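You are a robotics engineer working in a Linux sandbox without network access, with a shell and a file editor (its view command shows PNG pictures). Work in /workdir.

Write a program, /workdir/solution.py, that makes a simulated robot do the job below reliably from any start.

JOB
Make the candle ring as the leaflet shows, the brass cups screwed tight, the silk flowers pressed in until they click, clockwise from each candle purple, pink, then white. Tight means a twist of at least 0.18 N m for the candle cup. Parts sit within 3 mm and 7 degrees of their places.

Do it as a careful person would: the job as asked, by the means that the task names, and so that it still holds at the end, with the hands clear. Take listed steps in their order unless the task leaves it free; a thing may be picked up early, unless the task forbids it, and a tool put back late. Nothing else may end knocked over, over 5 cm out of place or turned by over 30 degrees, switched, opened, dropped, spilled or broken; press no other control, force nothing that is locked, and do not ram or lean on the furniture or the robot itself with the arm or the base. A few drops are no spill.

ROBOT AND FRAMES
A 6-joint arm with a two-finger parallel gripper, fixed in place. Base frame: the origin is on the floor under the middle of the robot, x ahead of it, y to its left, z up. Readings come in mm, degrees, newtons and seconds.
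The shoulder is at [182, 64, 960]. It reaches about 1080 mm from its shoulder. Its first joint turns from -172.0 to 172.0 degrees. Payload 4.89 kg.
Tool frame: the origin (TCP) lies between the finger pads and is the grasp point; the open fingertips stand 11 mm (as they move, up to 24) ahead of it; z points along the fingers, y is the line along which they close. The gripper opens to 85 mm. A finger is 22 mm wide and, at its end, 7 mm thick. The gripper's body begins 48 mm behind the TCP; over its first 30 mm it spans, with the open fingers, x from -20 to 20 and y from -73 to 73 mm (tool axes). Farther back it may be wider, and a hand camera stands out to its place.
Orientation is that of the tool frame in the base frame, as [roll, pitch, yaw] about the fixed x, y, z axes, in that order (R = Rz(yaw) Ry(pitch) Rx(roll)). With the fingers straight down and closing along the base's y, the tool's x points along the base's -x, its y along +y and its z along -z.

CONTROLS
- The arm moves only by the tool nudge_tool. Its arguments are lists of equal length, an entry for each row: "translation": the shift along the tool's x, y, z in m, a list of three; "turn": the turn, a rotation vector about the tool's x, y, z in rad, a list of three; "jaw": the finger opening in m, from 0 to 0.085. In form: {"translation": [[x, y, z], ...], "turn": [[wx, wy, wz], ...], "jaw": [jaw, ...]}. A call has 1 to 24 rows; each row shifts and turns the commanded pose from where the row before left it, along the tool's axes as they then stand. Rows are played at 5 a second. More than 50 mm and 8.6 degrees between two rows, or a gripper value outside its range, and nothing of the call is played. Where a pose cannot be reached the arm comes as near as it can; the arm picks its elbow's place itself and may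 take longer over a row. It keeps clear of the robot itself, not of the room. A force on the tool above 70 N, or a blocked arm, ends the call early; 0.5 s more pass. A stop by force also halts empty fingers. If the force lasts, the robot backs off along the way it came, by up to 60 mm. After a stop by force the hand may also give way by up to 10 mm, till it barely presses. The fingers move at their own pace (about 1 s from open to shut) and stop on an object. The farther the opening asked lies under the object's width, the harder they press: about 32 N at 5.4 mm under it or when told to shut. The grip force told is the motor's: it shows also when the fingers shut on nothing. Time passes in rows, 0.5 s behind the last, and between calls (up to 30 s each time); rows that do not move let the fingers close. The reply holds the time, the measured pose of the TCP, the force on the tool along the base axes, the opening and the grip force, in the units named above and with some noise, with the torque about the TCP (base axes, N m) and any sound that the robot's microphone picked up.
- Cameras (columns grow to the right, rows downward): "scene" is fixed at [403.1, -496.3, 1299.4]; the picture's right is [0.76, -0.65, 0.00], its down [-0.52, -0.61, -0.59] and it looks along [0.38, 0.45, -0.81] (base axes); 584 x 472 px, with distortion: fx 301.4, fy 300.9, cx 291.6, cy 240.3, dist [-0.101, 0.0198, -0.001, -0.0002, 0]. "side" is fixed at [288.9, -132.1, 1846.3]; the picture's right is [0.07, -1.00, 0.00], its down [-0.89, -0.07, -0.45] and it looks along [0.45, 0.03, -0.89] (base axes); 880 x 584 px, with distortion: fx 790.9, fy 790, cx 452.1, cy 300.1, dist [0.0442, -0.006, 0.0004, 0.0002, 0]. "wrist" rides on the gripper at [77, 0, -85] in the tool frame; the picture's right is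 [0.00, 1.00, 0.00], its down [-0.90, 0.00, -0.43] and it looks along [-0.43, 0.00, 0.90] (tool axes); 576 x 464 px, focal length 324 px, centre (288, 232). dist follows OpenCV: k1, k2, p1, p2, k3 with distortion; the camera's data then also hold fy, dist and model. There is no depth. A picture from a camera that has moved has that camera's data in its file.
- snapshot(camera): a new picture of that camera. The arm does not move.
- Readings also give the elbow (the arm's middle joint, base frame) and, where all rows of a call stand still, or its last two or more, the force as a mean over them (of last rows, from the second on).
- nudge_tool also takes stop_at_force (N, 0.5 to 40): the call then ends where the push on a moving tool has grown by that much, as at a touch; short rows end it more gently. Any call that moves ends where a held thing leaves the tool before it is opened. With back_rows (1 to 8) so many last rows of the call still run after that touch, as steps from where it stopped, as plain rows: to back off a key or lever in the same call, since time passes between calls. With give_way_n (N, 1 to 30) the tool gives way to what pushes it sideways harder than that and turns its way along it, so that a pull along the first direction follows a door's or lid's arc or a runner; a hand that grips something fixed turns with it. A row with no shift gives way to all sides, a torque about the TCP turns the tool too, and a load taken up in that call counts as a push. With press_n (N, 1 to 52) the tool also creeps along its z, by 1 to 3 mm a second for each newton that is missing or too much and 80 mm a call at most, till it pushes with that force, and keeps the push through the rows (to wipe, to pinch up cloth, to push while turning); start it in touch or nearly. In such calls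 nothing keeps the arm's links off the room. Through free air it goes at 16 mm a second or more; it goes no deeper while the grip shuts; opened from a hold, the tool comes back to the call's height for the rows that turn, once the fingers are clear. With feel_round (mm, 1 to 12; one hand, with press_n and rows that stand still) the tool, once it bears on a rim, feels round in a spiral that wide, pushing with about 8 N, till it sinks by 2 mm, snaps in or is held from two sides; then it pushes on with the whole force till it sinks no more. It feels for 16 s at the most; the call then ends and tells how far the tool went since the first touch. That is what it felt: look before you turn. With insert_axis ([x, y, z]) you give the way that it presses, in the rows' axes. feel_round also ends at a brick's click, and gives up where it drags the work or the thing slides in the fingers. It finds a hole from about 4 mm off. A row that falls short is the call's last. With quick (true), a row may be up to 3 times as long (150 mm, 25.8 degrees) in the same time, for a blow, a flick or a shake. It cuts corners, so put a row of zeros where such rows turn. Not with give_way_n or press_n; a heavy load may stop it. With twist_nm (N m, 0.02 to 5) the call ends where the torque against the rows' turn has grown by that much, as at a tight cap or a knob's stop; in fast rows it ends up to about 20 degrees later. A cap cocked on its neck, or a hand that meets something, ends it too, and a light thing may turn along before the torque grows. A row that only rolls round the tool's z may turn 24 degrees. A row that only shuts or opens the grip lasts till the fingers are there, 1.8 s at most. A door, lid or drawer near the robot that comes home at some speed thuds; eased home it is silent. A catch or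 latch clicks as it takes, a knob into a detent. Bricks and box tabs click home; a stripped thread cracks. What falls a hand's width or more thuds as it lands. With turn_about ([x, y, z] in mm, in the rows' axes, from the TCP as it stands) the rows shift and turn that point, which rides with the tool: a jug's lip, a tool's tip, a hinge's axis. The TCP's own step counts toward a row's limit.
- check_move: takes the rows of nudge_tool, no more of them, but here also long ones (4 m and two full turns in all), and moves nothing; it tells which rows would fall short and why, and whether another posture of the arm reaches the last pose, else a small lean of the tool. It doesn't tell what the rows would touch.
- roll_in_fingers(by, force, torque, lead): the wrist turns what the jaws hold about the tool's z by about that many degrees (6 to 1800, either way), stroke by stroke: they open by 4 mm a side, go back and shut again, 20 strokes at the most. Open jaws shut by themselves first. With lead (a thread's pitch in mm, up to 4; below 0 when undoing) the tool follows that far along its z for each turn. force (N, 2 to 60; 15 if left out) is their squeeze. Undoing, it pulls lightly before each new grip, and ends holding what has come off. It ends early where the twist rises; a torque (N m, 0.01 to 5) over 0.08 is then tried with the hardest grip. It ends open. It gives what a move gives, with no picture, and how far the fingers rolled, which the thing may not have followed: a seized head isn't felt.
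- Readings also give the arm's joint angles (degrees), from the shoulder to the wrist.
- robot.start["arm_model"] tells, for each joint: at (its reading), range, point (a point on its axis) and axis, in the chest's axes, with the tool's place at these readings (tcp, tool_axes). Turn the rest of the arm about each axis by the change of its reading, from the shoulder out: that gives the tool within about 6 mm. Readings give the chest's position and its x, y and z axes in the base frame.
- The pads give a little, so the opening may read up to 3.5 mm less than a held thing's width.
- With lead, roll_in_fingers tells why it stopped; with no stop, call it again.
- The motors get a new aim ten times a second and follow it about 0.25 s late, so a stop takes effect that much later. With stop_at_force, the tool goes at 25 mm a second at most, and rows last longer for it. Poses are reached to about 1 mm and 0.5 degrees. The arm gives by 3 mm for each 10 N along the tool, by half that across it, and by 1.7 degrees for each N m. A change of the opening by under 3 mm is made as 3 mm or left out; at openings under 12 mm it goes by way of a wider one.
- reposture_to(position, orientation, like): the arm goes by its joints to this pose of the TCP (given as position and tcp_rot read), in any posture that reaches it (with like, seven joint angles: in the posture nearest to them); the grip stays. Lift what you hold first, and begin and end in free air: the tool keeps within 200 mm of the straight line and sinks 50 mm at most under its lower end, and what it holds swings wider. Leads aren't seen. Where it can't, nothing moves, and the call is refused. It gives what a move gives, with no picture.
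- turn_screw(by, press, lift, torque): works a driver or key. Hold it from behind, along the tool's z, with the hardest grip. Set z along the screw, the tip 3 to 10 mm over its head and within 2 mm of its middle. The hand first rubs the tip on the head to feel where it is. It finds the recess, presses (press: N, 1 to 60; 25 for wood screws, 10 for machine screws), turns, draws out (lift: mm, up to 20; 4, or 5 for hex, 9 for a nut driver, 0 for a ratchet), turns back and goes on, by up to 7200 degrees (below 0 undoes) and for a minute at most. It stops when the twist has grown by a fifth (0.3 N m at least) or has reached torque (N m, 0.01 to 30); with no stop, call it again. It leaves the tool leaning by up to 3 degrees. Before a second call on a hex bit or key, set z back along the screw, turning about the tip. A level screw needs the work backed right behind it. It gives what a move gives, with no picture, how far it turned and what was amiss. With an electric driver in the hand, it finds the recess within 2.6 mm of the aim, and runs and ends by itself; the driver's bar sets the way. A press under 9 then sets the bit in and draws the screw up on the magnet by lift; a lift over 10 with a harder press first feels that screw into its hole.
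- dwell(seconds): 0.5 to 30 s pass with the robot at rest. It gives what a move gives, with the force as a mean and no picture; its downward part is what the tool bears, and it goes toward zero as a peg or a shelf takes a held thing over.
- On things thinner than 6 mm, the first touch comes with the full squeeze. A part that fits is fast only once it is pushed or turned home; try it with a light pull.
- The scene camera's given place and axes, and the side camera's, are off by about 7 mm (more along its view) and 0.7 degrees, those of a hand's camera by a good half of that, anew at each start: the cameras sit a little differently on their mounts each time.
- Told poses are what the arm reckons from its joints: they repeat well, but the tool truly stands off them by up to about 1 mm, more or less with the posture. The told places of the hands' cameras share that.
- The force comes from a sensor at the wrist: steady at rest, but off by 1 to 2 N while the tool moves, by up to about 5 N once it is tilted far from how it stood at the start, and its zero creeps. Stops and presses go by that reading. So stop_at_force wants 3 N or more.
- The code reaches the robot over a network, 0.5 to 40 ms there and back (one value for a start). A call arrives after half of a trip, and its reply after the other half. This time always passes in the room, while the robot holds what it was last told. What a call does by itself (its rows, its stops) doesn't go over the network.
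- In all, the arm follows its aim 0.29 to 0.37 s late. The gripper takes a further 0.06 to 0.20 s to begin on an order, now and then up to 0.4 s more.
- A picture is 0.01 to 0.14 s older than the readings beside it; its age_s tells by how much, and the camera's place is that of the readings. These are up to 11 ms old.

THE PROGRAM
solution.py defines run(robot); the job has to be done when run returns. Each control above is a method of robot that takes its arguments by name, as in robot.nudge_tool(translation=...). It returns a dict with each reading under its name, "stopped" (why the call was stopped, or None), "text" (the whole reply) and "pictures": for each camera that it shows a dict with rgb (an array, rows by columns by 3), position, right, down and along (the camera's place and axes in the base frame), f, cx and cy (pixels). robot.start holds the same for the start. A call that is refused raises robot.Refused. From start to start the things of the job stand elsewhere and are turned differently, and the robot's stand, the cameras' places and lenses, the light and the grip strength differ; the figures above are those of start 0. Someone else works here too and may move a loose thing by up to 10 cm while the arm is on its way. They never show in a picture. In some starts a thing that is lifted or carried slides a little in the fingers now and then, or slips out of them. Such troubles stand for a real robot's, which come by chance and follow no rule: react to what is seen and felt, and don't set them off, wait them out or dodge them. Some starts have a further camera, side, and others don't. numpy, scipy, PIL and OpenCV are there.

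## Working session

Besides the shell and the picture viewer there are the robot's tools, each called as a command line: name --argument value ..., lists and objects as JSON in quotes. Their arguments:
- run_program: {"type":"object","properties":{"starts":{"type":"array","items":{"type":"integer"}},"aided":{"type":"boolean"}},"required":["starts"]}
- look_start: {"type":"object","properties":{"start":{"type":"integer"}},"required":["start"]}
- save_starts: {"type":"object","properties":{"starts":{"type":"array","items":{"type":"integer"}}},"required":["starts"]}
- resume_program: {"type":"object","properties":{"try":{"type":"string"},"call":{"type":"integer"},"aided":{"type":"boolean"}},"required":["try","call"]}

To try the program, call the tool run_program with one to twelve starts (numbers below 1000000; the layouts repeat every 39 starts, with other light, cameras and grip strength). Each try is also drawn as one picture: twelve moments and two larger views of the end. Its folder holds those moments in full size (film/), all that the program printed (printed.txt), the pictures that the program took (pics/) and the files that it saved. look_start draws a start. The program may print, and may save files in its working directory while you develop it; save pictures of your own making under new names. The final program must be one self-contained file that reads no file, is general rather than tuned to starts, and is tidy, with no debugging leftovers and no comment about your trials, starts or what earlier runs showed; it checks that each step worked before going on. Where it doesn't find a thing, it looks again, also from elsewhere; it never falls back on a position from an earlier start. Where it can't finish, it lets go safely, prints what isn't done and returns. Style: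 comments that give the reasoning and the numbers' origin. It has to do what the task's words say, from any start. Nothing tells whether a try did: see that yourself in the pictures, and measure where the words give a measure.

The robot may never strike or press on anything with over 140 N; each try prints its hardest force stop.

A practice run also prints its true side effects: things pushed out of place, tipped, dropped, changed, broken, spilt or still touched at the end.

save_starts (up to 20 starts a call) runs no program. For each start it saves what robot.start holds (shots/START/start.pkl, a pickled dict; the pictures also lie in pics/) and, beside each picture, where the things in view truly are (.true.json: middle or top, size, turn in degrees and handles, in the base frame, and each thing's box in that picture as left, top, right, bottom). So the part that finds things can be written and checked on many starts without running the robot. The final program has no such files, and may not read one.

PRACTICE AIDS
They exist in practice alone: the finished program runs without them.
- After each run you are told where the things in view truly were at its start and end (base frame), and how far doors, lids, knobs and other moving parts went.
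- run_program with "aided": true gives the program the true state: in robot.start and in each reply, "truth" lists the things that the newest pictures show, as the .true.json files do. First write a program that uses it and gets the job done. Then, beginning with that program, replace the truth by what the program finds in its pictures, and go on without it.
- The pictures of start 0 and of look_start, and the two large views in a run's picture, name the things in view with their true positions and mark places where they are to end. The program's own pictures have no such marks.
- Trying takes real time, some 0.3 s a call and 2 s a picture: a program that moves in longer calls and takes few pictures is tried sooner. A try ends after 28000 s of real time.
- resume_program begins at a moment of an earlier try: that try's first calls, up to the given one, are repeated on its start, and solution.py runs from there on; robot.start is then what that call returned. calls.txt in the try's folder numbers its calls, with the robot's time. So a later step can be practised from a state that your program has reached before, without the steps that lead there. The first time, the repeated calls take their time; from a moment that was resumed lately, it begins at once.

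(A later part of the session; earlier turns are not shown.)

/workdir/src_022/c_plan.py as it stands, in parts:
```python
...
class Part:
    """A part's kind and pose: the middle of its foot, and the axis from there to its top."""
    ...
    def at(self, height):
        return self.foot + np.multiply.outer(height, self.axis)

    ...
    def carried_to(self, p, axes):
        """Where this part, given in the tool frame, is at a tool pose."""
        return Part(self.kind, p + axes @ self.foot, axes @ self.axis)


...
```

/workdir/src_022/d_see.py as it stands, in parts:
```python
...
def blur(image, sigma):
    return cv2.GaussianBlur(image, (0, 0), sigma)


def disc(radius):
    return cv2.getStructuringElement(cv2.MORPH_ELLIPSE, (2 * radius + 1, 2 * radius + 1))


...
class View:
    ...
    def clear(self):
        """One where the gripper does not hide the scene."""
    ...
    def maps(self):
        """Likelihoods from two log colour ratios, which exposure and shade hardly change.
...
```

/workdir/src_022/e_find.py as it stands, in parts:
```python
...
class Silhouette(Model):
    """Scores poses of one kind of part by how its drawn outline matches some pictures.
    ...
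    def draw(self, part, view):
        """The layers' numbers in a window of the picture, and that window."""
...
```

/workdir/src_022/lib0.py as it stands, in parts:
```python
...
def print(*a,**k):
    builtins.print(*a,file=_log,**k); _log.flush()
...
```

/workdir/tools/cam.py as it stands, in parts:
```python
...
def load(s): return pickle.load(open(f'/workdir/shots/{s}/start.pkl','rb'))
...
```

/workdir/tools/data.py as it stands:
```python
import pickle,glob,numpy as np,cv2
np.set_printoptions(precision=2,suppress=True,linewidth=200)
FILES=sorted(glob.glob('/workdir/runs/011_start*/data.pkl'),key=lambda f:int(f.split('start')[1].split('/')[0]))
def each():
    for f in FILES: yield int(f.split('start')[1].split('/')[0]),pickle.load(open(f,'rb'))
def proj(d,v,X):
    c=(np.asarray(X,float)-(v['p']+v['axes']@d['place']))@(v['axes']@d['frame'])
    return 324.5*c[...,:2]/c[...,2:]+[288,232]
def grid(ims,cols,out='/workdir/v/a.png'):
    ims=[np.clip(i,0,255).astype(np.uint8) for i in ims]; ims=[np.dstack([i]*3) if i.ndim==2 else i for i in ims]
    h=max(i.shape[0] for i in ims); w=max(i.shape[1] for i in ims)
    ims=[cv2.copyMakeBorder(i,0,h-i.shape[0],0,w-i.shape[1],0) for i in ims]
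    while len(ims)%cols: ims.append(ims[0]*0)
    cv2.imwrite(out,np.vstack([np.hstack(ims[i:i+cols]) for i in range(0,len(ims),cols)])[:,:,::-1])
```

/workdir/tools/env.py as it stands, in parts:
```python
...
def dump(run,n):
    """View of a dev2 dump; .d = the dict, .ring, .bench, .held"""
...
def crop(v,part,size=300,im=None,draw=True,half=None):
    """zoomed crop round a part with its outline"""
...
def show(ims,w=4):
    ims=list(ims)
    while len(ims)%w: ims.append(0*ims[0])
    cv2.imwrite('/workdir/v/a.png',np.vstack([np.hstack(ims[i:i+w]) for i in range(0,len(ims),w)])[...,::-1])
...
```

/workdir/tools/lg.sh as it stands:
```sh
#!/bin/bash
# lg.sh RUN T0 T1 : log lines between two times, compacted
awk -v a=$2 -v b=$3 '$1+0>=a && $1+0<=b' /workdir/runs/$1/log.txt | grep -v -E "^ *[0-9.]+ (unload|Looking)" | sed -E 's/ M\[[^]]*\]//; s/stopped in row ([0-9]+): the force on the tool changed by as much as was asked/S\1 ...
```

View /workdir/v/a.png

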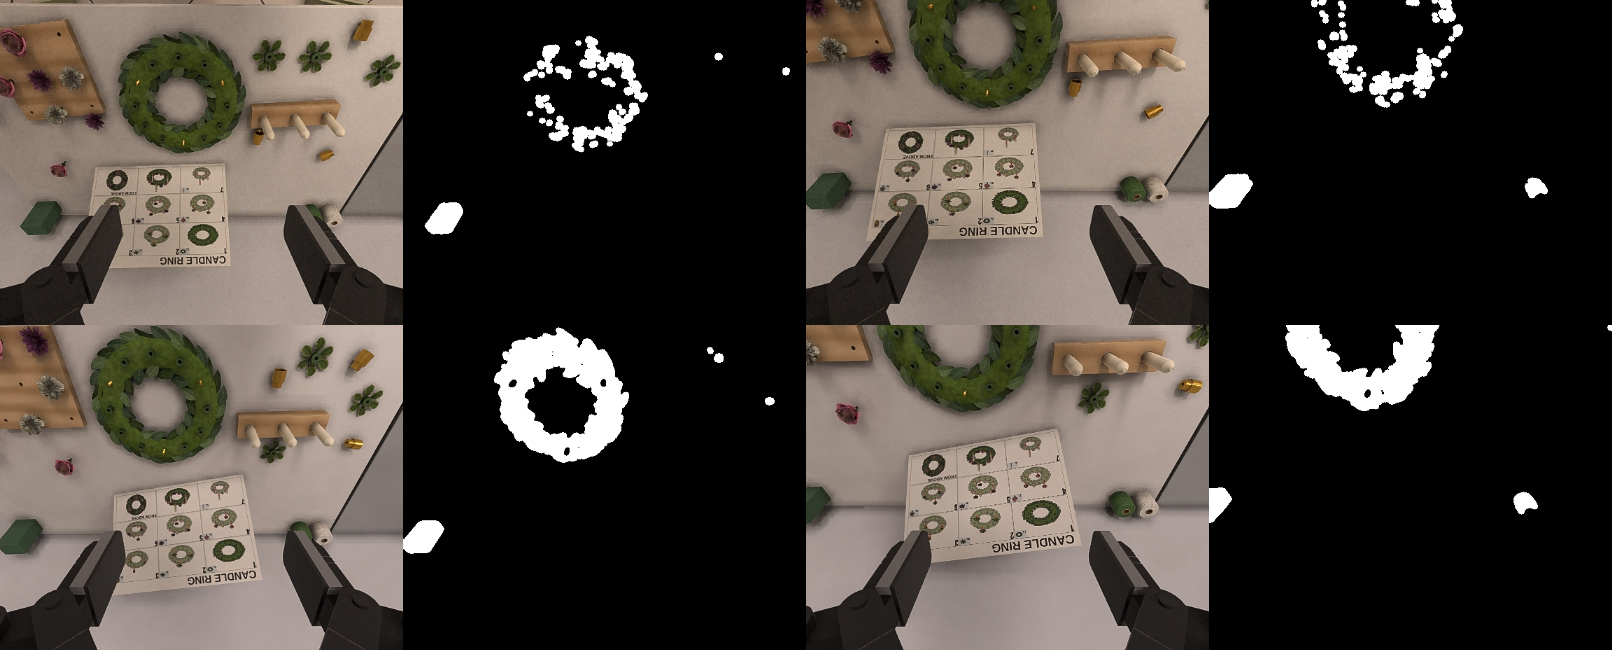

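```bash
cd /workdir; for s in 71 72; do echo == $s; grep -n -E "white" runs/023_start$s/log.txt | grep -E " (inspect|pick|put_down|regrasp|! regrasp) " | sed -E 's/^[0-9]+://; s/\(\[[^)]*\)//' | tr -s ' ' | cut -c1-190 | head -22; done
```

```text
== 71
1193.3 inspect (<white [ 598.9 -306.3 745.1] t0.0 y0>) -> <white [ 598.9 -306.8 745.1] t0.0 y0> V107 
1207.3 pick (<white [ 598.9 -306.8 745.1] t0.0 y0> <G sl30 w52>) -> None w51.2 held <white [21.5 0. 47. ] t149.9 y-180> 
1243.3 inspect (<white [ 513.5 -608.8 797.9] t145.0 y-108>) -> <white [ 513.9 -606. 796.9] t142.5 y-105> V112 
1243.3 regrasp (<white [ 513.9 -606. 796.9] t142.5 y-105> <white [550.8 -40.5 763.1] t0.0 y0> ) -> (<G sl96 w12> <white [ 508.9 -582.9 740.8] t58.0 y0>) [1.8s]
1268.2 pick (<white [ 513.9 -606. 796.9] t142.5 y-105> <G sl96 w12>) -> None w12.4 held <white [16.8 -0. 18.4] t84.1 y180> 
1281.4 put_down (<white [ 508.9 -582.9 740.8] t58.0 y0>) -> <white [ 508.8 -582.8 742.1] t58.4 y-1> 
1289.2 inspect (<white [ 508.8 -582.8 742.1] t58.4 y-1>) -> <white [ 521.4 -583.8 775.3] t106.2 y-6> V115 
1289.2 regrasp (<white [ 521.4 -583.8 775.3] t106.2 y-6> <white [550.8 -40.5 763.1] t0.0 y0> ) -> (<G sl96 w12> <white [ 508.9 -582.9 740.8] t58.0 y0>) [1.8s]
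1303.5 pick (<white [ 521.4 -583.8 775.3] t106.2 y-6> <G sl96 w12>) -> None w12.4 held <white [17.3 -0.1 17.7] t83.9 y180> 
1314.2 put_down (<white [ 508.9 -582.9 740.8] t58.0 y0>) -> <white [ 509.2 -582.7 742.6] t58.2 y-0> 
1322.0 inspect (<white [ 509.2 -582.7 742.6] t58.2 y-0>) -> <white [ 521.4 -582.3 775.3] t106.2 y0> V118 
1340.6 pick (<white [ 521.4 -582.3 775.3] t106.2 y0> <G sl54 w52>) -> None w48.0 held <white [34.7 0.1 35.3] t126.2 y-180> 
1376.7 inspect (<white [ 756.9 -478.5 797.9] t145.0 y-34>) -> <white [ 757.7 -480.2 795.4] t143.8 y-32> V123 
1376.7 ! regrasp (<white [ 757.7 -480.2 795.4] t143.8 y-32> <white [751.1 -43. 763.1] t0.0 y0> ) no room to take the white
1427.6 inspect (<white [ 754.6 -479.7 795.9] t140.0 y-28>) -> <white [ 757.6 -479.5 796.9] t142.5 y-37> V132 
1427.6 ! regrasp (<white [ 757.6 -479.5 796.9] t142.5 y-37> <white [751.3 -41.6 763.1] t0.0 y0> ) no room to take the white
1475.9 inspect (<white [ 756.1 -479. 795.9] t140.0 y-32>) -> <white [ 756.7 -480.6 797.3] t143.8 y-31> V141 
1475.9 ! regrasp (<white [ 756.7 -480.6 797.3] t143.8 y-31> <white [750.8 -42. 763.1] t0.0 y0> ) no room to take the white
1524.7 inspect (<white [ 755.2 -477.9 795.9] t140.0 y-34>) -> <white [ 757.1 -479.6 797.3] t143.8 y-34> V150 
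1524.7 ! regrasp (<white [ 757.1 -479.6 797.3] t143.8 y-34> <white [750.5 -41.7 763.1] t0.0 y0> ) no room to take the white
1574.9 inspect (<white [ 756.8 -478.9 797.9] t145.0 y-32>) -> <white [ 757. -479.8 796.9] t142.5 y-34> V159 
1574.9 ! regrasp (<white [ 757. -479.8 796.9] t142.5 y-34> <white [751.4 -42.2 763.1] t0.0 y0> ) no room to take the white
== 72
1302.1 inspect (<white [ 538.4 -218. 745.6] t0.0 y0>) -> <white [ 537.4 -217.5 745.6] t0.0 y0> V110 
1321.7 pick (<white [ 537.4 -217.5 745.6] t0.0 y0> <G sl30 w52>) -> None w48.9 held <white [21.9 -0.1 47.2] t149.9 y180> 
1355.6 inspect (<white [ 720.4 -218.2 798.4] t145.0 y-34>) -> <white [ 722.8 -215.6 797.4] t142.5 y-40> V115 
1355.6 regrasp (<white [ 722.8 -215.6 797.4] t142.5 y-40> <white [498.9 56.9 763.6] t0.0 y0> ) -> (<G sl90 w12> <white [ 682.2 -365.2 741.3] t58.0 y0>) [2.3s]
1376.1 pick (<white [ 722.8 -215.6 797.4] t142.5 y-40> <G sl90 w12>) -> None w12.0 held <white [16.7 -0.2 19.1] t90.0 y180> 
1388.6 put_down (<white [ 682.2 -365.2 741.3] t58.0 y0>) -> <white [ 682.1 -365.4 742.7] t57.8 y0> 
1396.9 inspect (<white [ 682.1 -365.4 742.7] t57.8 y0>) -> <white [ 681.2 -366.3 743.3] t63.0 y0> V118 
1417.3 pick (<white [ 681.2 -366.3 743.3] t63.0 y0> <G sl30 w52>) -> None w48.4 held <white [22.3 -0.1 46.8] t149.9 y180> 
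1449.4 inspect (<white [ 597. -506.1 798.4] t145.0 y-60>) -> <white [ 598.7 -505.1 796.5] t145.0 y-67> V123 
1449.4 ! regrasp (<white [ 598.7 -505.1 796.5] t145.0 y-67> <white [698.2 57.4 763.6] t0.0 y0> ) no room to take the white
1500.3 inspect (<white [ 596.9 -506.4 798.4] t145.0 y-60>) -> <white [ 598.3 -504.3 797.8] t143.8 y-65> V132 
1500.3 ! regrasp (<white [ 598.3 -504.3 797.8] t143.8 y-65> <white [698.5 57.3 763.6] t0.0 y0> ) no room to take the white
1548.3 inspect (<white [ 599.9 -503.3 796.4] t140.0 y-72>) -> <white [ 598.6 -504. 798.4] t145.0 y-66> V141 
1548.3 ! regrasp (<white [ 598.6 -504. 798.4] t145.0 y-66> <white [699.1 57.2 763.6] t0.0 y0> ) no room to take the white
1597.0 inspect (<white [ 595.1 -505.8 798.4] t145.0 y-58>) -> <white [ 598.7 -504.2 798.4] t145.0 y-66> V150 
1597.0 ! regrasp (<white [ 598.7 -504.2 798.4] t145.0 y-66> <white [698.8 57. 763.6] t0.0 y0> ) no room to take the white
1646.1 inspect (<white [ 599.6 -503.1 796.4] t140.0 y-72>) -> <white [ 597.5 -504.1 798.4] t145.0 y-65> V159 
1646.1 ! regrasp (<white [ 597.5 -504.1 798.4] t145.0 y-65> <white [698.8 56.7 763.6] t0.0 y0> ) no room to take the white
1693.6 inspect (<white [ 596.2 -505.4 796.4] t140.0 y-62>) -> <white [ 598.5 -503.9 797.4] t142.5 y-66> V168 
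1693.6 ! regrasp (<white [ 598.5 -503.9 797.4] t142.5 y-66> <white [698.9 56.9 763.6] t0.0 y0> ) no room to take the white
1742.3 inspect (<white [ 597.5 -506. 798.4] t145.0 y-60>) -> <white [ 597.4 -503.9 797.8] t143.8 y-65> V177 
1742.3 ! regrasp (<white [ 597.4 -503.9 797.8] t143.8 y-65> <white [698.9 57.5 763.6] t0.0 y0> ) no room to take the white
```

```bash
cd /workdir; for d in runs/023_start* runs/015_start* runs/014_start*; do grep -E "white" $d/log.txt | grep -E " (inspect|pick|put_down) " | python -c "
import sys,re
out=[]
for l in sys.stdin:
    if ' inspect ' in l and '->' in l: m=re.findall(r't([\d.]+) y(-?\d+)',l)[-1]; out.append('t%.0f/%s'%(float(m[0]),m[1]))
    elif ' ! ' in l: out.append('!')
    elif ' pick ' in l: out.append('[%s]'%re.search(r'G sl(-?\d+ w\d+)',l).group(1))
    elif 'put_down' in l: out.append('put%s'%re.findall(r'y(-?\d+)>',l)[0])
if out: print('$d'[5:],' '.join(out)[:420])
"; done
```

```text
023_start39 t0/0 [30 w52] t135/100 [96 w12] put0 t99/-20 [96 w12] put0 t98/8 [96 w12] put0 t62/0 [48 w52] t142/26 [-102 w12] put60 t100/60 [96 w12] put0 t100/3 [96 w12] put0 t100/3 [96 w12] put0 t99/8 [96 w12] put0 t99/8 [96 w12] put0 t99/3 [96 w12] put30 t98/33 [96 w12] put60 t99/64 [54 w52]
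023_start52 t0/0 [30 w52] t0/0 [30 w52] t144/20 [-102 w12] put-120 t85/-120 [36 w52]
023_start70 t142/169 [90 w12] put0 t102/24 [-96 w12] put0 t61/6 [30 w52] t140/-120 [-96 w12] put0 t114/24 [90 w52] put0 t62/2 [30 w52] t140/16 [-120 w52] put-90 t111/-90 ! t98/-100 [54 w52] t98/-8 [-96 w12] put0 t98/5 [-96 w12] put0 t98/0 [-96 w12] put0 t98/4 [-96 w12] put0 t98/3 [-96 w12] put0 t98/4 [-96 w12] put0 t98/6 [90 w12] put0 t104/7 [90 w12] put0 t102/5 [90 w12] ! t104/6 [-96 w12] put0 t98/8 [90 w12] ! t82/0 [54 w52]
023_start71 t0/0 [30 w52] t142/-105 [96 w12] put0 t106/-6 [96 w12] put0 t106/0 [54 w52] t144/-32 t142/-37 t144/-31 t144/-34 t142/-34 t144/-34 t142/-34 t142/-37 t144/-33 t145/-34
023_start72 t0/0 [30 w52] t142/-40 [90 w12] put0 t63/0 [30 w52] t145/-67 t144/-65 t145/-66 t145/-66 t145/-65 t142/-66 t144/-65 t144/-67 t144/-63 t145/-66
023_start73 t0/0 [30 w52] t0/0 [30 w52] t145/3 [-108 w12] ! t144/5 [-108 w12] put-30 t101/-25 [90 w12] put60 t109/63 [96 w12] put0 t145/50 [96 w12] put-30 t109/-10 [90 w12] put60 t84/74 [30 w52]
023_start74 t0/0 [30 w52] t0/0 [30 w52] t141/97 [100 w52] put120 t62/154 [54 w52]
023_start75 t0/0 [30 w52] t0/0 [30 w52] t141/94 [-110 w52] put60 t59/78 [30 w52]
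023_start77 t0/0 [30 w52] t84/-46 [54 w52] t141/50 [90 w12] put0 t106/27 [90 w12] put0 t63/3 [30 w52]
015_start43 [30 w52] [-90 w12] put90 ! [54 w52] [-110 w52] put90 [30 w52]
015_start45 [30 w52] ! ! ! [30 w52] [-96 w12] put90 [-80 w52] put90 [-96 w12] put90 [-96 w12] put90 [30 w52]
015_start48 [30 w52] [30 w52] [30 w52]
015_start56 [30 w52] [30 w52] [96 w12] put-90 [42 w52]
014_start39 [30 w52] [90 w12] ! [30 w52] [96 w12] put60 [48 w52]
014_start46 [30 w52] [30 w52] [90 w12] put-120 [80 w52] put150 [30 w52]
014_start50 [30 w52] [54 w52] [-90 w12] put-150 [-80 w52] put120 [42 w52]
014_start62 [30 w52] [30 w52] ! [-100 w52] put90 [30 w52] [90 w12] put-120 [42 w52]
```

```bash
cd /workdir; grep -n "did not click" runs/023_start49/log.txt | head -2; T=$(grep "did not click" runs/023_start49/log.txt | head -1 | awk '{print int($1)}'); tools/lg.sh 023_start49 $((T-190)) $((T+60)) 210 | grep -v -E "survey|fit |follow"
```

```text
191:1075.5  ! press_home (<pink [758.4  -0.3 763.6] t0.0 y0>) the pink flower did not click
192:1075.5  ! fit_part (pink 10) the pink flower did not click
 885.0 recentre (<pink [ 833.1 -434.9 739.6] t0.0 y0> (V74)) -> ([0.63] <pink [ 831.8 -435.1 739.6] t0.0 y0>) 
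 895.4 pick (<pink [ 833.1 -434.9 739.6] t0.0 y0> <G sl30 w52>) w51.5 held <pink [21.3 0.1 46.2] t150.2 y-180> 
 898.5 track (V75 <pink [ 699. -106.7 928.4] t54.6 y-75>) -> True [ 701.1 -100. ] -0.37 
 898.5 gauge () -> 2.14 V75 held [19.3 -0.1 47. ] ax [-26.5 -2. -50.8] 
 901.3 hover (<pink [ 757.9 -199.9 763.6] t0.0 y0> 46.00 ) -> <S 46.2 [ 757.6 -195. 814.2] z[ 0.2 -0.4 -0.9]> 
 901.3 track (V76 <pink [ 758.3 -199.8 809.8] t0.2 y-6>) -> True [701.3 -99.9] -0.42 
 909.6 touch ([ -0. -0. -27.] 3.50 1.50) -> True [ 758.6 -195.7 825.1] F[2.3, -2.1, -0.9] w51.5 ['S11'] 
 913.1 reply [ 757.8 -195.4 814.1] F[-1.3, -0.5, 0.8] w51.5 ['went: [-0.6, 0.1, -1.4]', 'heard: snap', 'stopped in row 2: it sank and bears again, or is held from two sides']
 913.1 feel_for_hole (3 15) [ 757.8 -195.4 814.1] F[-1.3, -0.5, 0.8] w51.5 ['went: [-0.6, 0.1, -1.4]', 'heard: snap', 'stopped in row 2: it sank and bears again, or is held from two sides'] 
 913.1 insert (2) -> True 
 916.9 fit_part (pink 2) 
 925.0 inspect (<pink [ 781.1 -564.4 739.6] t0.0 y0>) -> <pink [ 783.1 -562.9 739.6] t0.0 y0> V78 
 928.7 recentre (<pink [ 783.1 -562.9 739.6] t0.0 y0> (V79)) -> ([0.64] <pink [ 784.6 -562.9 739.6] t0.0 y0>) 
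 939.1 pick (<pink [ 783.1 -562.9 739.6] t0.0 y0> <G sl30 w52>) w50.2 held <pink [20.8 -0.3 46.3] t149.8 y179> 
 943.0 track (V80 <pink [708.8 -98.5 927.8] t55.0 y31>) -> True [ 701.4 -100.2] -0.34 
 943.0 gauge () -> 1.60 V80 held [20.3 -1.8 46.5] ax [-28.8 0.7 -49.5] 
 946.0 hover (<pink [586.4 -99.6 763.6] t0.0 y0> 46.00 ) -> <S 63.7 [580.4 -99.1 814. ] z[ 0.5 0.1 -0.9]> 
 946.0 track (V81 <pink [585.4 -99.1 810.9] t0.4 y40>) -> True [ 701.4 -100.1] -0.63 
 954.3 touch ([ -0. -0. -27.] 3.50 1.50) -> True [581.2 -99.2 826.2] F[0.5, 0.4, 0.8] w50.2 ['S11'] 
 957.6 reply [581.6 -98.4 814.1] F[0.9, -0.7, 1.8] w50.2 ['went: [0.2, 0.1, -0.8]', 'heard: snap', 'stopped in row 2: it sank and bears again, or is held from two sides']
 957.6 feel_for_hole (3 15) [581.6 -98.4 814.1] F[0.9, -0.7, 1.8] w50.2 ['went: [0.2, 0.1, -0.8]', 'heard: snap', 'stopped in row 2: it sank and bears again, or is held from two sides'] 
 957.6 insert (6) -> True 
 961.4 fit_part (pink 6) 
 971.9 inspect (<pink [ 642.3 -639.3 740.9] t50.0 y-94>) -> <pink [ 641.5 -638.6 739.2] t58.4 y-85> V83 
 976.1 recentre (<pink [ 641.5 -638.6 739.2] t58.4 y-85> (V84)) -> ([0.58] <pink [ 641.8 -639.1 739.2] t58.4 y-85>) 
 989.5 pick (<pink [ 641.5 -638.6 739.2] t58.4 y-85> <G sl48 w52>) w53.5 held <pink [32. -0. 37.1] t131.7 y180> 
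 994.0 track (V85 <pink [ 697.4 -101.3 930.9] t68.0 y-30>) -> True [ 700.9 -100. ] -0.25 
 994.0 gauge () -> 0.87 V85 held [31.7 -0.8 36.9] ax [-43.3 0.4 -37.6] 
 998.4 hover (<pink [758.8 -0.6 763.6] t0.0 y0> 46.00 ) -> <S 32.8 [754.8 -6.5 811.7] z[ 0.4 0.7 -0.7]> 
 998.4 track (V86 <pink [758.9 -1.4 809.4] t0.1 y15>) -> True [701. -99.6] -0.12 
1006.2 touch ([ -0. -0. -27.] 3.50 1.50) -> True [755.1 -6.1 825.8] F[1.8, 0.0, 2.0] w52.5 ['S9'] 
1023.4 feel_for_hole (3 15) [755.9 -4. 824.8] F[1.1, 1.2, 8.7] w52.1 ['went: [0.7, 2.3, -1.0]'] 
1025.0 insert (10) -> False 
1028.7 track (V87 <pink [ 700.3 -102.1 929.5] t68.8 y16>) -> True [ 700.6 -100.3] -0.28 
1028.7 gauge () -> 0.76 V87 held [30.9 -0.8 36.7] ax [-43.5 1.9 -37.3] 
1032.6 hover (<pink [610.6 134.7 739.6] t0.0 y0> 30 ) -> <S 26.7 [604.1 130.4 787. ] z[ 0.7 0.4 -0.7]> 
1036.7 touch ([ -0. -0. -48.] 3 2.00) -> True [604.7 130.3 786.8] F[0.7, 0.7, 2.7] w52.1 ['S18'] 
1037.5 feel_length () 
1041.9 track (V88 <pink [ 702.3 -103.4 929.1] t69.2 y107>) -> True [ 700.7 -100. ] -0.27 
1041.9 gauge () -> 1.29 V88 held [31.8 -0.9 35.9] ax [-43.5 1.9 -37.3] 
1045.5 hover (<pink [758.7 -0.7 763.6] t0.0 y0> 46.00 ) -> <S 30.4 [755.8 -6.6 811.1] z[ 0.4 0.7 -0.7]> 
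1045.5 track (V89 <pink [759.4 -1. 809.7] t0.4 y-176>) -> True [700.8 -99.8] -0.08 
1053.3 touch ([ -0. -0. -27.] 3.50 1.50) -> True [755.9 -6.3 824.8] F[1.4, -0.2, 1.9] w52.1 ['S9'] 
1058.8 reply [753.5 -10.1 811.5] F[2.8, 0.1, 2.5] w52.1 ['went: [-2.3, -4.0, -13.5]', 'stopped in row 2: it sank and bears again, or is held from two sides']
1058.8 feel_for_hole (3 15) [753.5 -10.1 811.5] F[2.8, 0.1, 2.5] w52.1 ['went: [-2.3, -4.0, -13.5]', 'stopped in row 2: it sank and bears again, or is held from two sides'] 
1058.8 insert (10) -> True 
1075.5 ! press_home (<pink [758.4 -0.3 763.6] t0.0 y0>) the pink flower did not click
1075.5 ! fit_part (pink 10) the pink flower did not click
1077.1 recover () 
1097.7 track (V92) -> True [700.6 -99.8] -0.27 
1118.9 ! fit_part (pink 10) no pink was found
1127.9 recover () 
```

```bash
cd /workdir; cat > /tmp/t.py <<'EOF'
exec(open('/workdir/tools/env.py').read())
ims=[]
for n in (80,81,85,86,88,89):
    v=dump('023_start49',n); h=dump('023_start49',n if n in(81,86,89) else n+1).held
    P=h.carried_to(v.p,v.axes); S=Part('pink',P.at(-22),P.axis); 
    a=crop(v,P,380,v.rgb*1.5,half=95); ims.append(a)
    if n in (85,88): ims.append(crop(v,P,380,np.dstack([v.maps['pink'],v.maps['stem'],v.maps['green']])*255,half=95))
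show(ims,4)
EOF
python /tmp/t.py
```

```text
(no output)
```

View /workdir/v/a.png

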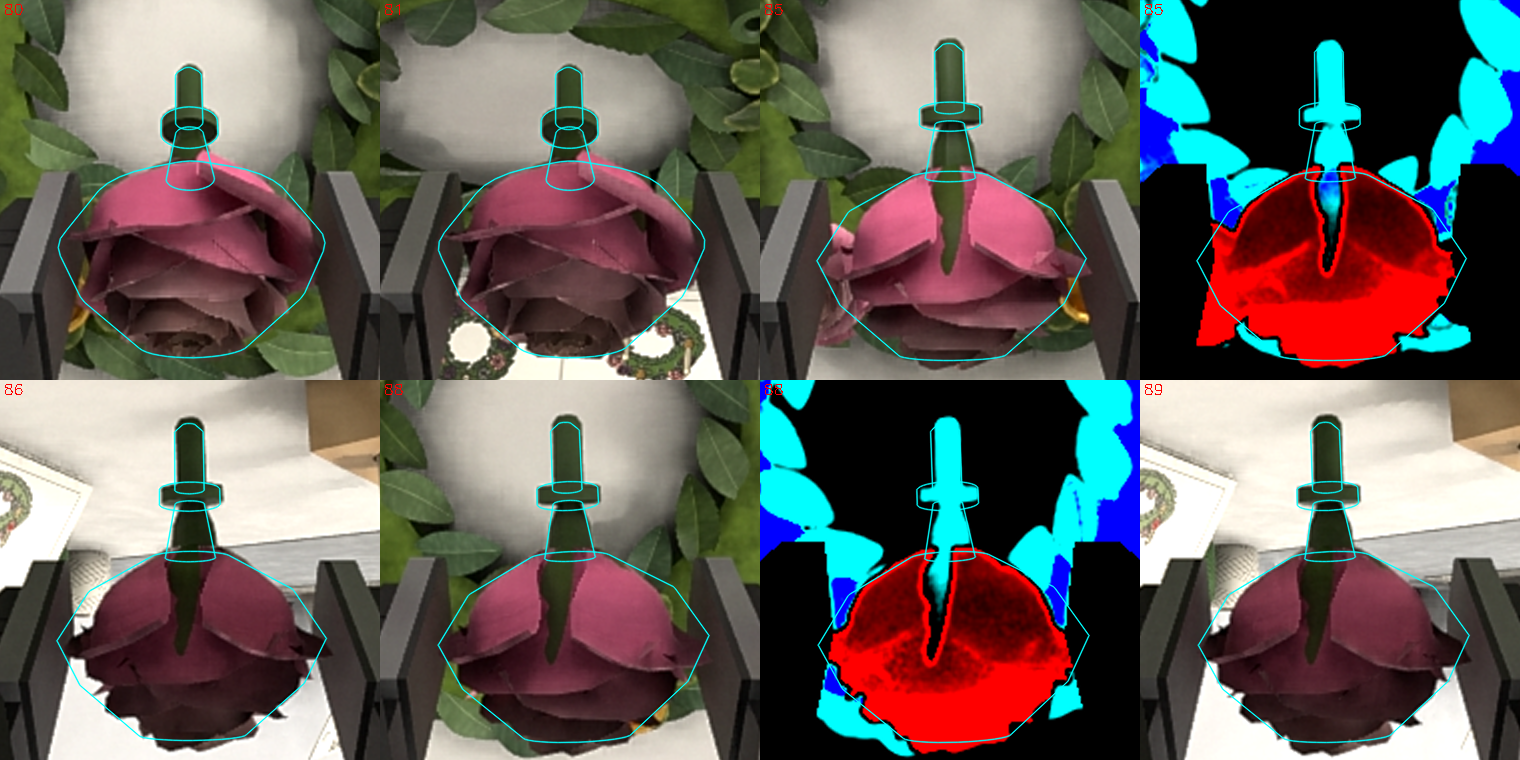

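```bash
cd /workdir; tools/lg.sh 023_start49 1100 1600 330 | grep -E "survey|inspect|fit |regrasp" | sed -E 's/0\.[0-9]+<(candle|purple|white)[^>]*>//g' | tr -s ' ' | cut -c1-170 | head -30; cat > /tmp/t.py <<'EOF'
exec(open('/workdir/tools/env.py').read())
import glob
P=Part('pink',[722,-89,740]); ims=[]
for n in range(90,135):
    v=dump('023_start49',n)
    if ('inspect' in v.d['by'] or n in (91,92,93,99,100)) and len(ims)<12: ims.append(crop(v,P,300,v.rgb*1.4,False,half=75 if 'inspect' in v.d['by'] else 50))
show(ims,4)
EOF
python /tmp/t.py
```

```text
1118.9 survey ((V90 V91 V92 V93 V94 V95) ) -> False V103 0.79<white [ 735.1 -
1146.2 survey ((V104 V105 V106 V107 V108 V109) ) -> False V110 0.77<white [ 735.
1167.7 survey ((V104 V105 V106 V107 V108 V109) ) -> False V117 0.80<white [ 735.1
1194.9 survey ((V118 V119 V120 V121 V122 V123) ) -> False V124 0.77<white [ 73
1217.9 survey ((V118 V119 V120 V121 V122 V123) ) -> True V131 0.44<pink [717.9 -79.7 800.3] t160.0 y-66> 0.42<purple [ 87
1231.9 fit (pink [723.74 -92.82 760.87] (V132 V133)) -> ([0.44 0.58] <pink [716.8 -78.1 799.8] t157.5 y-66>) 
1231.9 inspect (<pink [717.9 -79.7 800.3] t160.0 y-66>) -> <pink [716.8 -78.1 799.8] t157.5 y-66> V133 
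1231.9 ! regrasp (<pink [716.8 -78.1 799.8] t157.5 y-66> <pink [758.6 -0.4 763.6] t0.0 y0> ([610.74 135.18 739.6 ] [610.74 210.18 739.6 ] [595.74 285.18 739.6 ] [ 700.74 
1268.5 survey ((V134 V135 V136 V137 V138 V139) ) -> False V140 0.78<white [
1290.3 survey ((V134 V135 V136 V137 V138 V139) ) -> True V147 0.43<pink [716.2 -80.6 800.3] t160.0 y-60> 0.42<purple [ 87
1303.9 fit (pink [723.38 -93.09 760.87] (V148 V149)) -> ([0.44 0.58] <pink [716.6 -78.5 799.8] t157.5 y-65>) 
1303.9 inspect (<pink [716.2 -80.6 800.3] t160.0 y-60>) -> <pink [716.6 -78.5 799.8] t157.5 y-65> V149 
1303.9 ! regrasp (<pink [716.6 -78.5 799.8] t157.5 y-65> <pink [758.4 -0.8 763.6] t0.0 y0> ([610.38 134.91 739.6 ] [610.38 209.91 739.6 ] [595.38 284.91 739.6 ] [ 700.38 
1340.6 survey ((V150 V151 V152 V153 V154 V155) ) -> False V156 0.77<white [ 7
1363.4 survey ((V150 V151 V152 V153 V154 V155) ) -> False V163 0.79<white [ 7
1391.9 survey ((V164 V165 V166 V167 V168 V169) ) -> False V170 0.76<white [
1414.0 survey ((V164 V165 V166 V167 V168 V169) ) -> True V177 0.41<pink [717.8 -76.3 799.1] t155.0 y-72> 0.43<purple [ 87
1427.2 fit (pink [723.25 -93.2 761.04] (V178 V179)) -> ([0.45 0.61] <pink [716.7 -78.5 799.8] t157.5 y-66>) 
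1427.2 inspect (<pink [717.8 -76.3 799.1] t155.0 y-72>) -> <pink [716.7 -78.5 799.8] t157.5 y-66> V179 
1427.2 ! regrasp (<pink [716.7 -78.5 799.8] t157.5 y-66> <pink [758.7 -0.9 763.6] t0.0 y0> ([610.75 134.8 739.6 ] [610.75 209.8 739.6 ] [595.75 284.8 739.6 ] [ 700.75 -10
1464.2 survey ((V180 V181 V182 V183 V184 V185) ) -> False V186 0.74<white [ 7
1486.9 survey ((V180 V181 V182 V183 V184 V185) ) -> False V193 0.79<white [ 73
1517.5 survey ((V194 V195 V196 V197 V198 V199) ) -> False V200 0.75<white [
1540.5 survey ((V194 V195 V196 V197 V198 V199) ) -> False V207 0.79<white [
1568.5 survey ((V208 V209 V210 V211 V212 V213) ) -> True V214 0.40<pink [717. -79.5 800.3] t160.0 y-70> 0.41<purple [ 870.4
1579.6 fit (pink [721.94 -92.99 760.87] (V215 V216)) -> ([0.33 0.22] <pink [739. -64.5 720.5] t44.4 y-115>) 
1579.6 ! inspect (<pink [717. -79.5 800.3] t160.0 y-70>) the pink is not where it was
```

View /workdir/v/a.png

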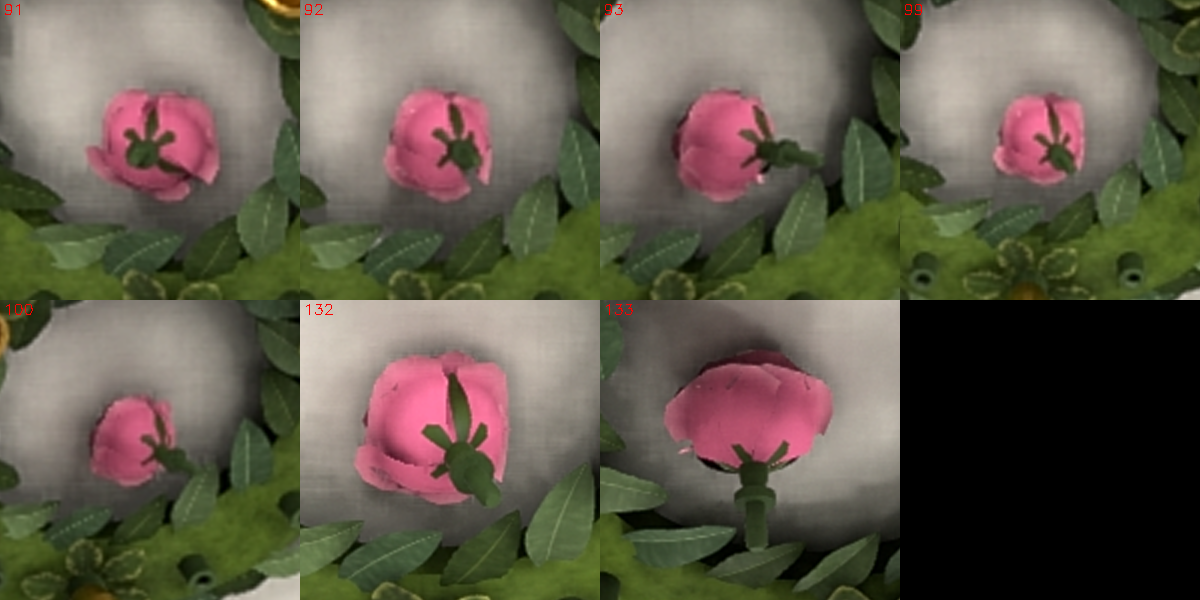

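```bash
cd /workdir; cat > /tmp/t.py <<'EOF'
exec(open('/workdir/tools/env.py').read())
import glob
H={k:np.zeros((150,150)) for k in ('pink','purple')}; H2={k:np.zeros((150,150)) for k in H}
for d in sorted(glob.glob('runs/023_start*')+glob.glob('runs/015_start*')+glob.glob('runs/014_start*')):
    run=os.path.basename(d); out={}
    for f in sorted(glob.glob(d+'/v*.pkl')):
        n=int(f[-7:-4]); dd=pickle.load(open(f,'rb'))
        if 'gauge' not in dd['by'] or dd['held'] is None or dd['held'][0] not in H: continue
        v=dump(run,n); P=v.held.carried_to(v.p,v.axes); M=Silhouette(P.kind,[v]); c,w=M.draw(P,v)
        m=(cv2.erode((c==4).astype(np.uint8),disc(6))>0)&(v.clear[w]>0)
        r,g,b=np.moveaxis(np.log(blur(v.rgb/v.camera.grey,0.8)+6),-1,0); red,yel=(r-g)[w][m],((r+g)/2-b)[w][m]
        bench=np.percentile(g,85); light=r[w][m]-bench; k=red>0.15
        hue=np.degrees(np.arctan2(yel,red))[k]
        H[P.kind]+=np.histogram2d(hue,red[k],150,[[-40,60],[0,1.2]])[0]; H2[P.kind]+=np.histogram2d(hue,light[k],150,[[-40,60],[-2.5,0.5]])[0]
        out.setdefault(P.kind,[]).append(hue)
    if out: print(run,v.camera.grey,{k:np.percentile(np.concatenate(x),[2,15,50,85,98]).round().astype(int).tolist() for k,x in out.items()})
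ims=[]
for G in (H,H2):
    im=np.dstack([np.sqrt(G['pink']/G['pink'].max()),np.sqrt(G['purple']/G['purple'].max()),0*G['pink']])*255
    im[60]=80; ims.append(cv2.resize(im.astype(np.uint8),(450,450),interpolation=0))
show(ims,2)
EOF
python /tmp/t.py; for s in 49 72; do T=$(grep "cup is not in the" runs/023_start$s/log.txt | head -1 | awk '{print int($1)}'); tools/lg.sh 023_start$s $((T-40)) $((T+15)) 190 | grep -v -E "survey|fit |follow|regrasp"; echo; done
```

```text
014_start39 [0.95 1.   1.02] {'pink': [1, 3, 8, 20, 36], 'purple': [-21, -18, -15, -11, 2]}
014_start46 [0.99 1.   0.97] {'pink': [2, 4, 10, 24, 42], 'purple': [-17, -15, -12, -9, 0]}
014_start50 [1.05 1.   0.93] {'pink': [2, 3, 10, 23, 38], 'purple': [-14, -13, -10, -2, 16]}
014_start62 [0.98 1.   0.96] {'pink': [2, 3, 9, 22, 35], 'purple': [-17, -15, -12, -7, 9]}
015_start43 [1.01 1.   0.93] {'pink': [2, 4, 11, 24, 43], 'purple': [-16, -14, -11, -6, 7]}
015_start45 [1.01 1.   0.95] {'pink': [2, 3, 9, 22, 36], 'purple': [-16, -14, -12, -7, 6]}
015_start48 [1.02 1.   0.96] {'pink': [2, 4, 10, 24, 41], 'purple': [-16, -14, -11, -7, 9]}
015_start56 [0.98 1.   0.99] {'pink': [1, 3, 8, 19, 34], 'purple': [-16, -15, -13, -8, 4]}
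023_start39 [0.95 1.   1.02] {'pink': [1, 2, 8, 21, 35], 'purple': [-21, -17, -15, -11, 1]}
023_start49 [1.03 1.   0.94] {'pink': [2, 3, 7, 19, 39]}
023_start52 [1.03 1.   0.96] {'pink': [2, 4, 10, 23, 36], 'purple': [-15, -13, -11, -5, 10]}
023_start70 [0.99 1.   0.96] {'pink': [1, 3, 10, 24, 40], 'purple': [-19, -16, -12, -6, 10]}
023_start71 [1.01 1.   0.96] {'pink': [2, 4, 9, 23, 38], 'purple': [-16, -14, -12, -7, 8]}
023_start72 [1.01 1.   0.93] {'pink': [2, 3, 11, 24, 40], 'purple': [-16, -13, -10, -4, 14]}
023_start73 [1.03 1.   0.95] {'pink': [2, 4, 10, 23, 39], 'purple': [-16, -14, -12, -7, 8]}
023_start74 [1.05 1.   0.93] {'pink': [2, 4, 9, 23, 38], 'purple': [-16, -14, -11, -5, 8]}
023_start75 [0.99 1.   0.96] {'pink': [2, 4, 9, 22, 38], 'purple': [-18, -15, -12, -6, 10]}
023_start77 [1.09 1.   0.9 ] {'pink': [2, 6, 12, 28, 43], 'purple': [-13, -10, -6, 2, 15]}
 612.2 pick (<cup [817.8 374.9 753.6] t90.0 y140> <G sl-60 w28>) w27.7 held <cup [-21.5 -0. 30.8] t120.0 y0> 
 617.7 hover (<cup [597.5 120.1 739.6] t0.0 y0> 30 ) -> <S 12.9 [589.5 106.2 773.6] z[ 0.4 0.8 -0.5]> 
 622.0 touch ([ -0. -0. -48.] 3 2.00) -> True [589.7 107. 772.9] F[1.2, 0.5, 2.5] w27.7 ['S18'] 
 625.4 put_down (<cup [597.5 120.1 739.6] t0.0 y0>) -> <cup [597.6 120.8 738.9] t0.2 y8> 
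 633.1 inspect (<cup [597.6 120.8 738.9] t0.2 y8>) -> <cup [597.1 119.8 739.6] t0.0 y0> V48 
 636.6 recentre (<cup [597.1 119.8 739.6] t0.0 y0> (V49)) -> ([0.98] <cup [597.9 119.8 739.6] t0.0 y0>) 
 647.3 reply [597.2 120.1 814.3] F[-0.7, -0.9, -0.2] w0.0 ['stopped in row 4: the held thing left the tool']
 647.3 ! pick (<cup [597.1 119.8 739.6] t0.0 y0> <G sl0 w28>) the cup is not in the fingers as meant
 647.3 ! fit_part (cup 8) the cup is not in the fingers as meant
 649.9 recover () 

 685.1 reply [543.4 -99. 816.4] F[0.5, 0.0, -1.0] w41.6 ['fingers rolled: 546.0', 'strokes: 6', 'stopped: the twist at the wrist rose to the torque asked for']
 685.1 screw_tight () -> True 
 687.7 fit_part (cup 4) [2.4s]
 697.0 inspect (<cup [725.2 392.1 753.6] t90.0 y-54>) -> <cup [727.1 393.9 753.6] t90.0 y-56> V55 
 708.5 recentre (<cup [727.1 393.9 753.6] t90.0 y-56> (V56)) -> ([0.97] <cup [725.6 395.4 753.6] t90.0 y-56>) 
 722.2 reply [745.9 365.3 803.4] F[-1.2, 0.2, 0.4] w0.0 ['stopped in row 4: the held thing left the tool']
 722.2 ! pick (<cup [727.1 393.9 753.6] t90.0 y-56> <G sl-54 w28>) the cup is not in the fingers as meant
 722.2 ! fit_part (cup 8) the cup is not in the fingers as meant
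 724.9 recover () 
```

View /workdir/v/a.png

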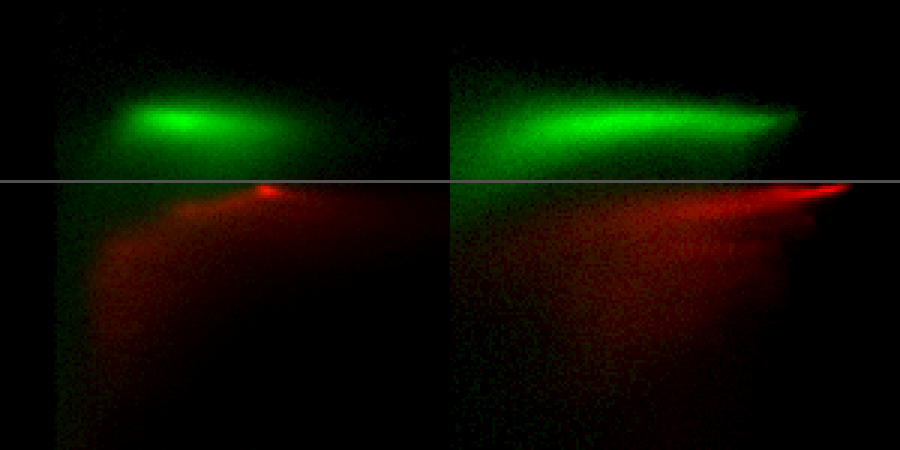

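```bash
cd /workdir; grep -E "left the tool|met something|did not go|no room" runs/023_start70/log.txt runs/023_start73/log.txt | grep -E " ! (pick|hover)|reply" | sed 's/runs.023_//; s/.log.txt//' | tr -s ' ' | cut -c1-210; T=$(grep "candle is not where" runs/023_start74/log.txt | head -1 | awk '{print int($1)}'); tools/lg.sh 023_start74 $((T-40)) $((T+260)) 240 | grep -E "survey|inspect|fit |recentre| pick"
```

```text
start70:1036.7 reply [ 611. -401.6 871.3] F[0.4, 1.0, -0.3] M[-0.15, 0.03, -0.06] w21.2 ['stopped in row 4: the held thing left the tool']
start70:1595.2 ! pick (<white [525. 256.6 779.5] t111.2 y-90> <G sl90 w12>) the fingers met something on the way to the white
start70:2183.3 reply [ 735.8 -289.2 851.8] F[-0.4, 0.4, 0.9] M[-0.06, -0.04, -0.05] w0.0 ['stopped in row 6: the held thing left the tool']
start70:2183.3 ! hover (<white [ 707. -278.3 741.8] t58.0 y0> 30 ) a move was cut short: stopped in row 6: the held thing left the tool; the commanded pose is now the measured one
start70:2277.1 reply [ 748.4 -257.9 853.9] F[0.0, 0.2, -0.1] M[-0.04, 0.01, -0.05] w0.0 ['stopped in row 6: the held thing left the tool']
start70:2277.1 ! hover (<white [ 722.2 -248.6 741.8] t58.0 y0> 30 ) a move was cut short: stopped in row 6: the held thing left the tool; the commanded pose is now the measured one
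start73:1473.8 ! hover (<white [594.7 246.9 741.8] t58.0 y60> 30 ) no room to set the white down
start73:1476.3 ! hover (<white [594.7 235. 741.8] t58.0 y-60> 30 ) no room to set the white down
1474.7 pick (<candle [686.3 266.2 747.5] t0.0 y0> <G sl0 w21>) w20.9 held <candle [ 0.4 0.3 114.9] t179.6 y-124> 
1505.0 fit (candle [684.28 347.17 807.5 ] (V125 V126)) -> ([0.68 0.56] <candle [683.8 347.2 747.5] t0.0 y0>) 
1505.0 inspect (<candle [684.3 347.2 747.5] t0.0 y0>) -> <candle [683.8 347.2 747.5] t0.0 y0> V126 
1508.7 recentre (<candle [683.8 347.2 747.5] t0.0 y0> (V127)) -> ([-0.07] <candle [683.5 347.2 747.5] t0.0 y0>) 
1508.7 ! pick (<candle [683.8 347.2 747.5] t0.0 y0> <G sl0 w21>) the candle is not where it was
1529.2 survey ((V128 V129 V130 V131 V132 V133) ) -> False V134 
1550.6 survey ((V128 V129 V130 V131 V132 V133) ) -> False V141 
1574.4 survey ((V142 V143 V144 V145 V146 V147) ) -> False V148 
1595.9 survey ((V142 V143 V144 V145 V146 V147) ) -> False V155 
1619.4 survey ((V156 V157 V158 V159 V160 V161) ) -> True V162 0.34<candle [683.7 347.8 747.5] t0.0 y0> 
1628.5 fit (candle [683.73 347.83 807.5 ] (V163 V164)) -> ([0.22 0.68] <candle [683.7 347.3 747.5] t0.0 y0>) 
1628.5 ! inspect (<candle [683.7 347.8 747.5] t0.0 y0>) the candle is not where it was
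1649.4 survey ((V165 V166 V167 V168 V169 V170) ) -> True V171 0.52<candle [683.1 347.5 747.5] t0.0 y0> 
1658.6 fit (candle [683.11 347.47 807.5 ] (V172 V173)) -> ([0.77 0.67] <candle [684.1 348. 747.5] t0.0 y0>) 
1658.6 inspect (<candle [683.1 347.5 747.5] t0.0 y0>) -> <candle [684.1 348. 747.5] t0.0 y0> V173 
1664.2 recentre (<candle [684.1 348. 747.5] t0.0 y0> (V174)) -> ([0.68] <candle [683.9 347.5 747.5] t0.0 y0>) 
1677.7 pick (<candle [684.1 348. 747.5] t0.0 y0> <G sl0 w21>) w20.9 held <candle [ -0.2 0.2 114.6] t179.6 y-27> 
```

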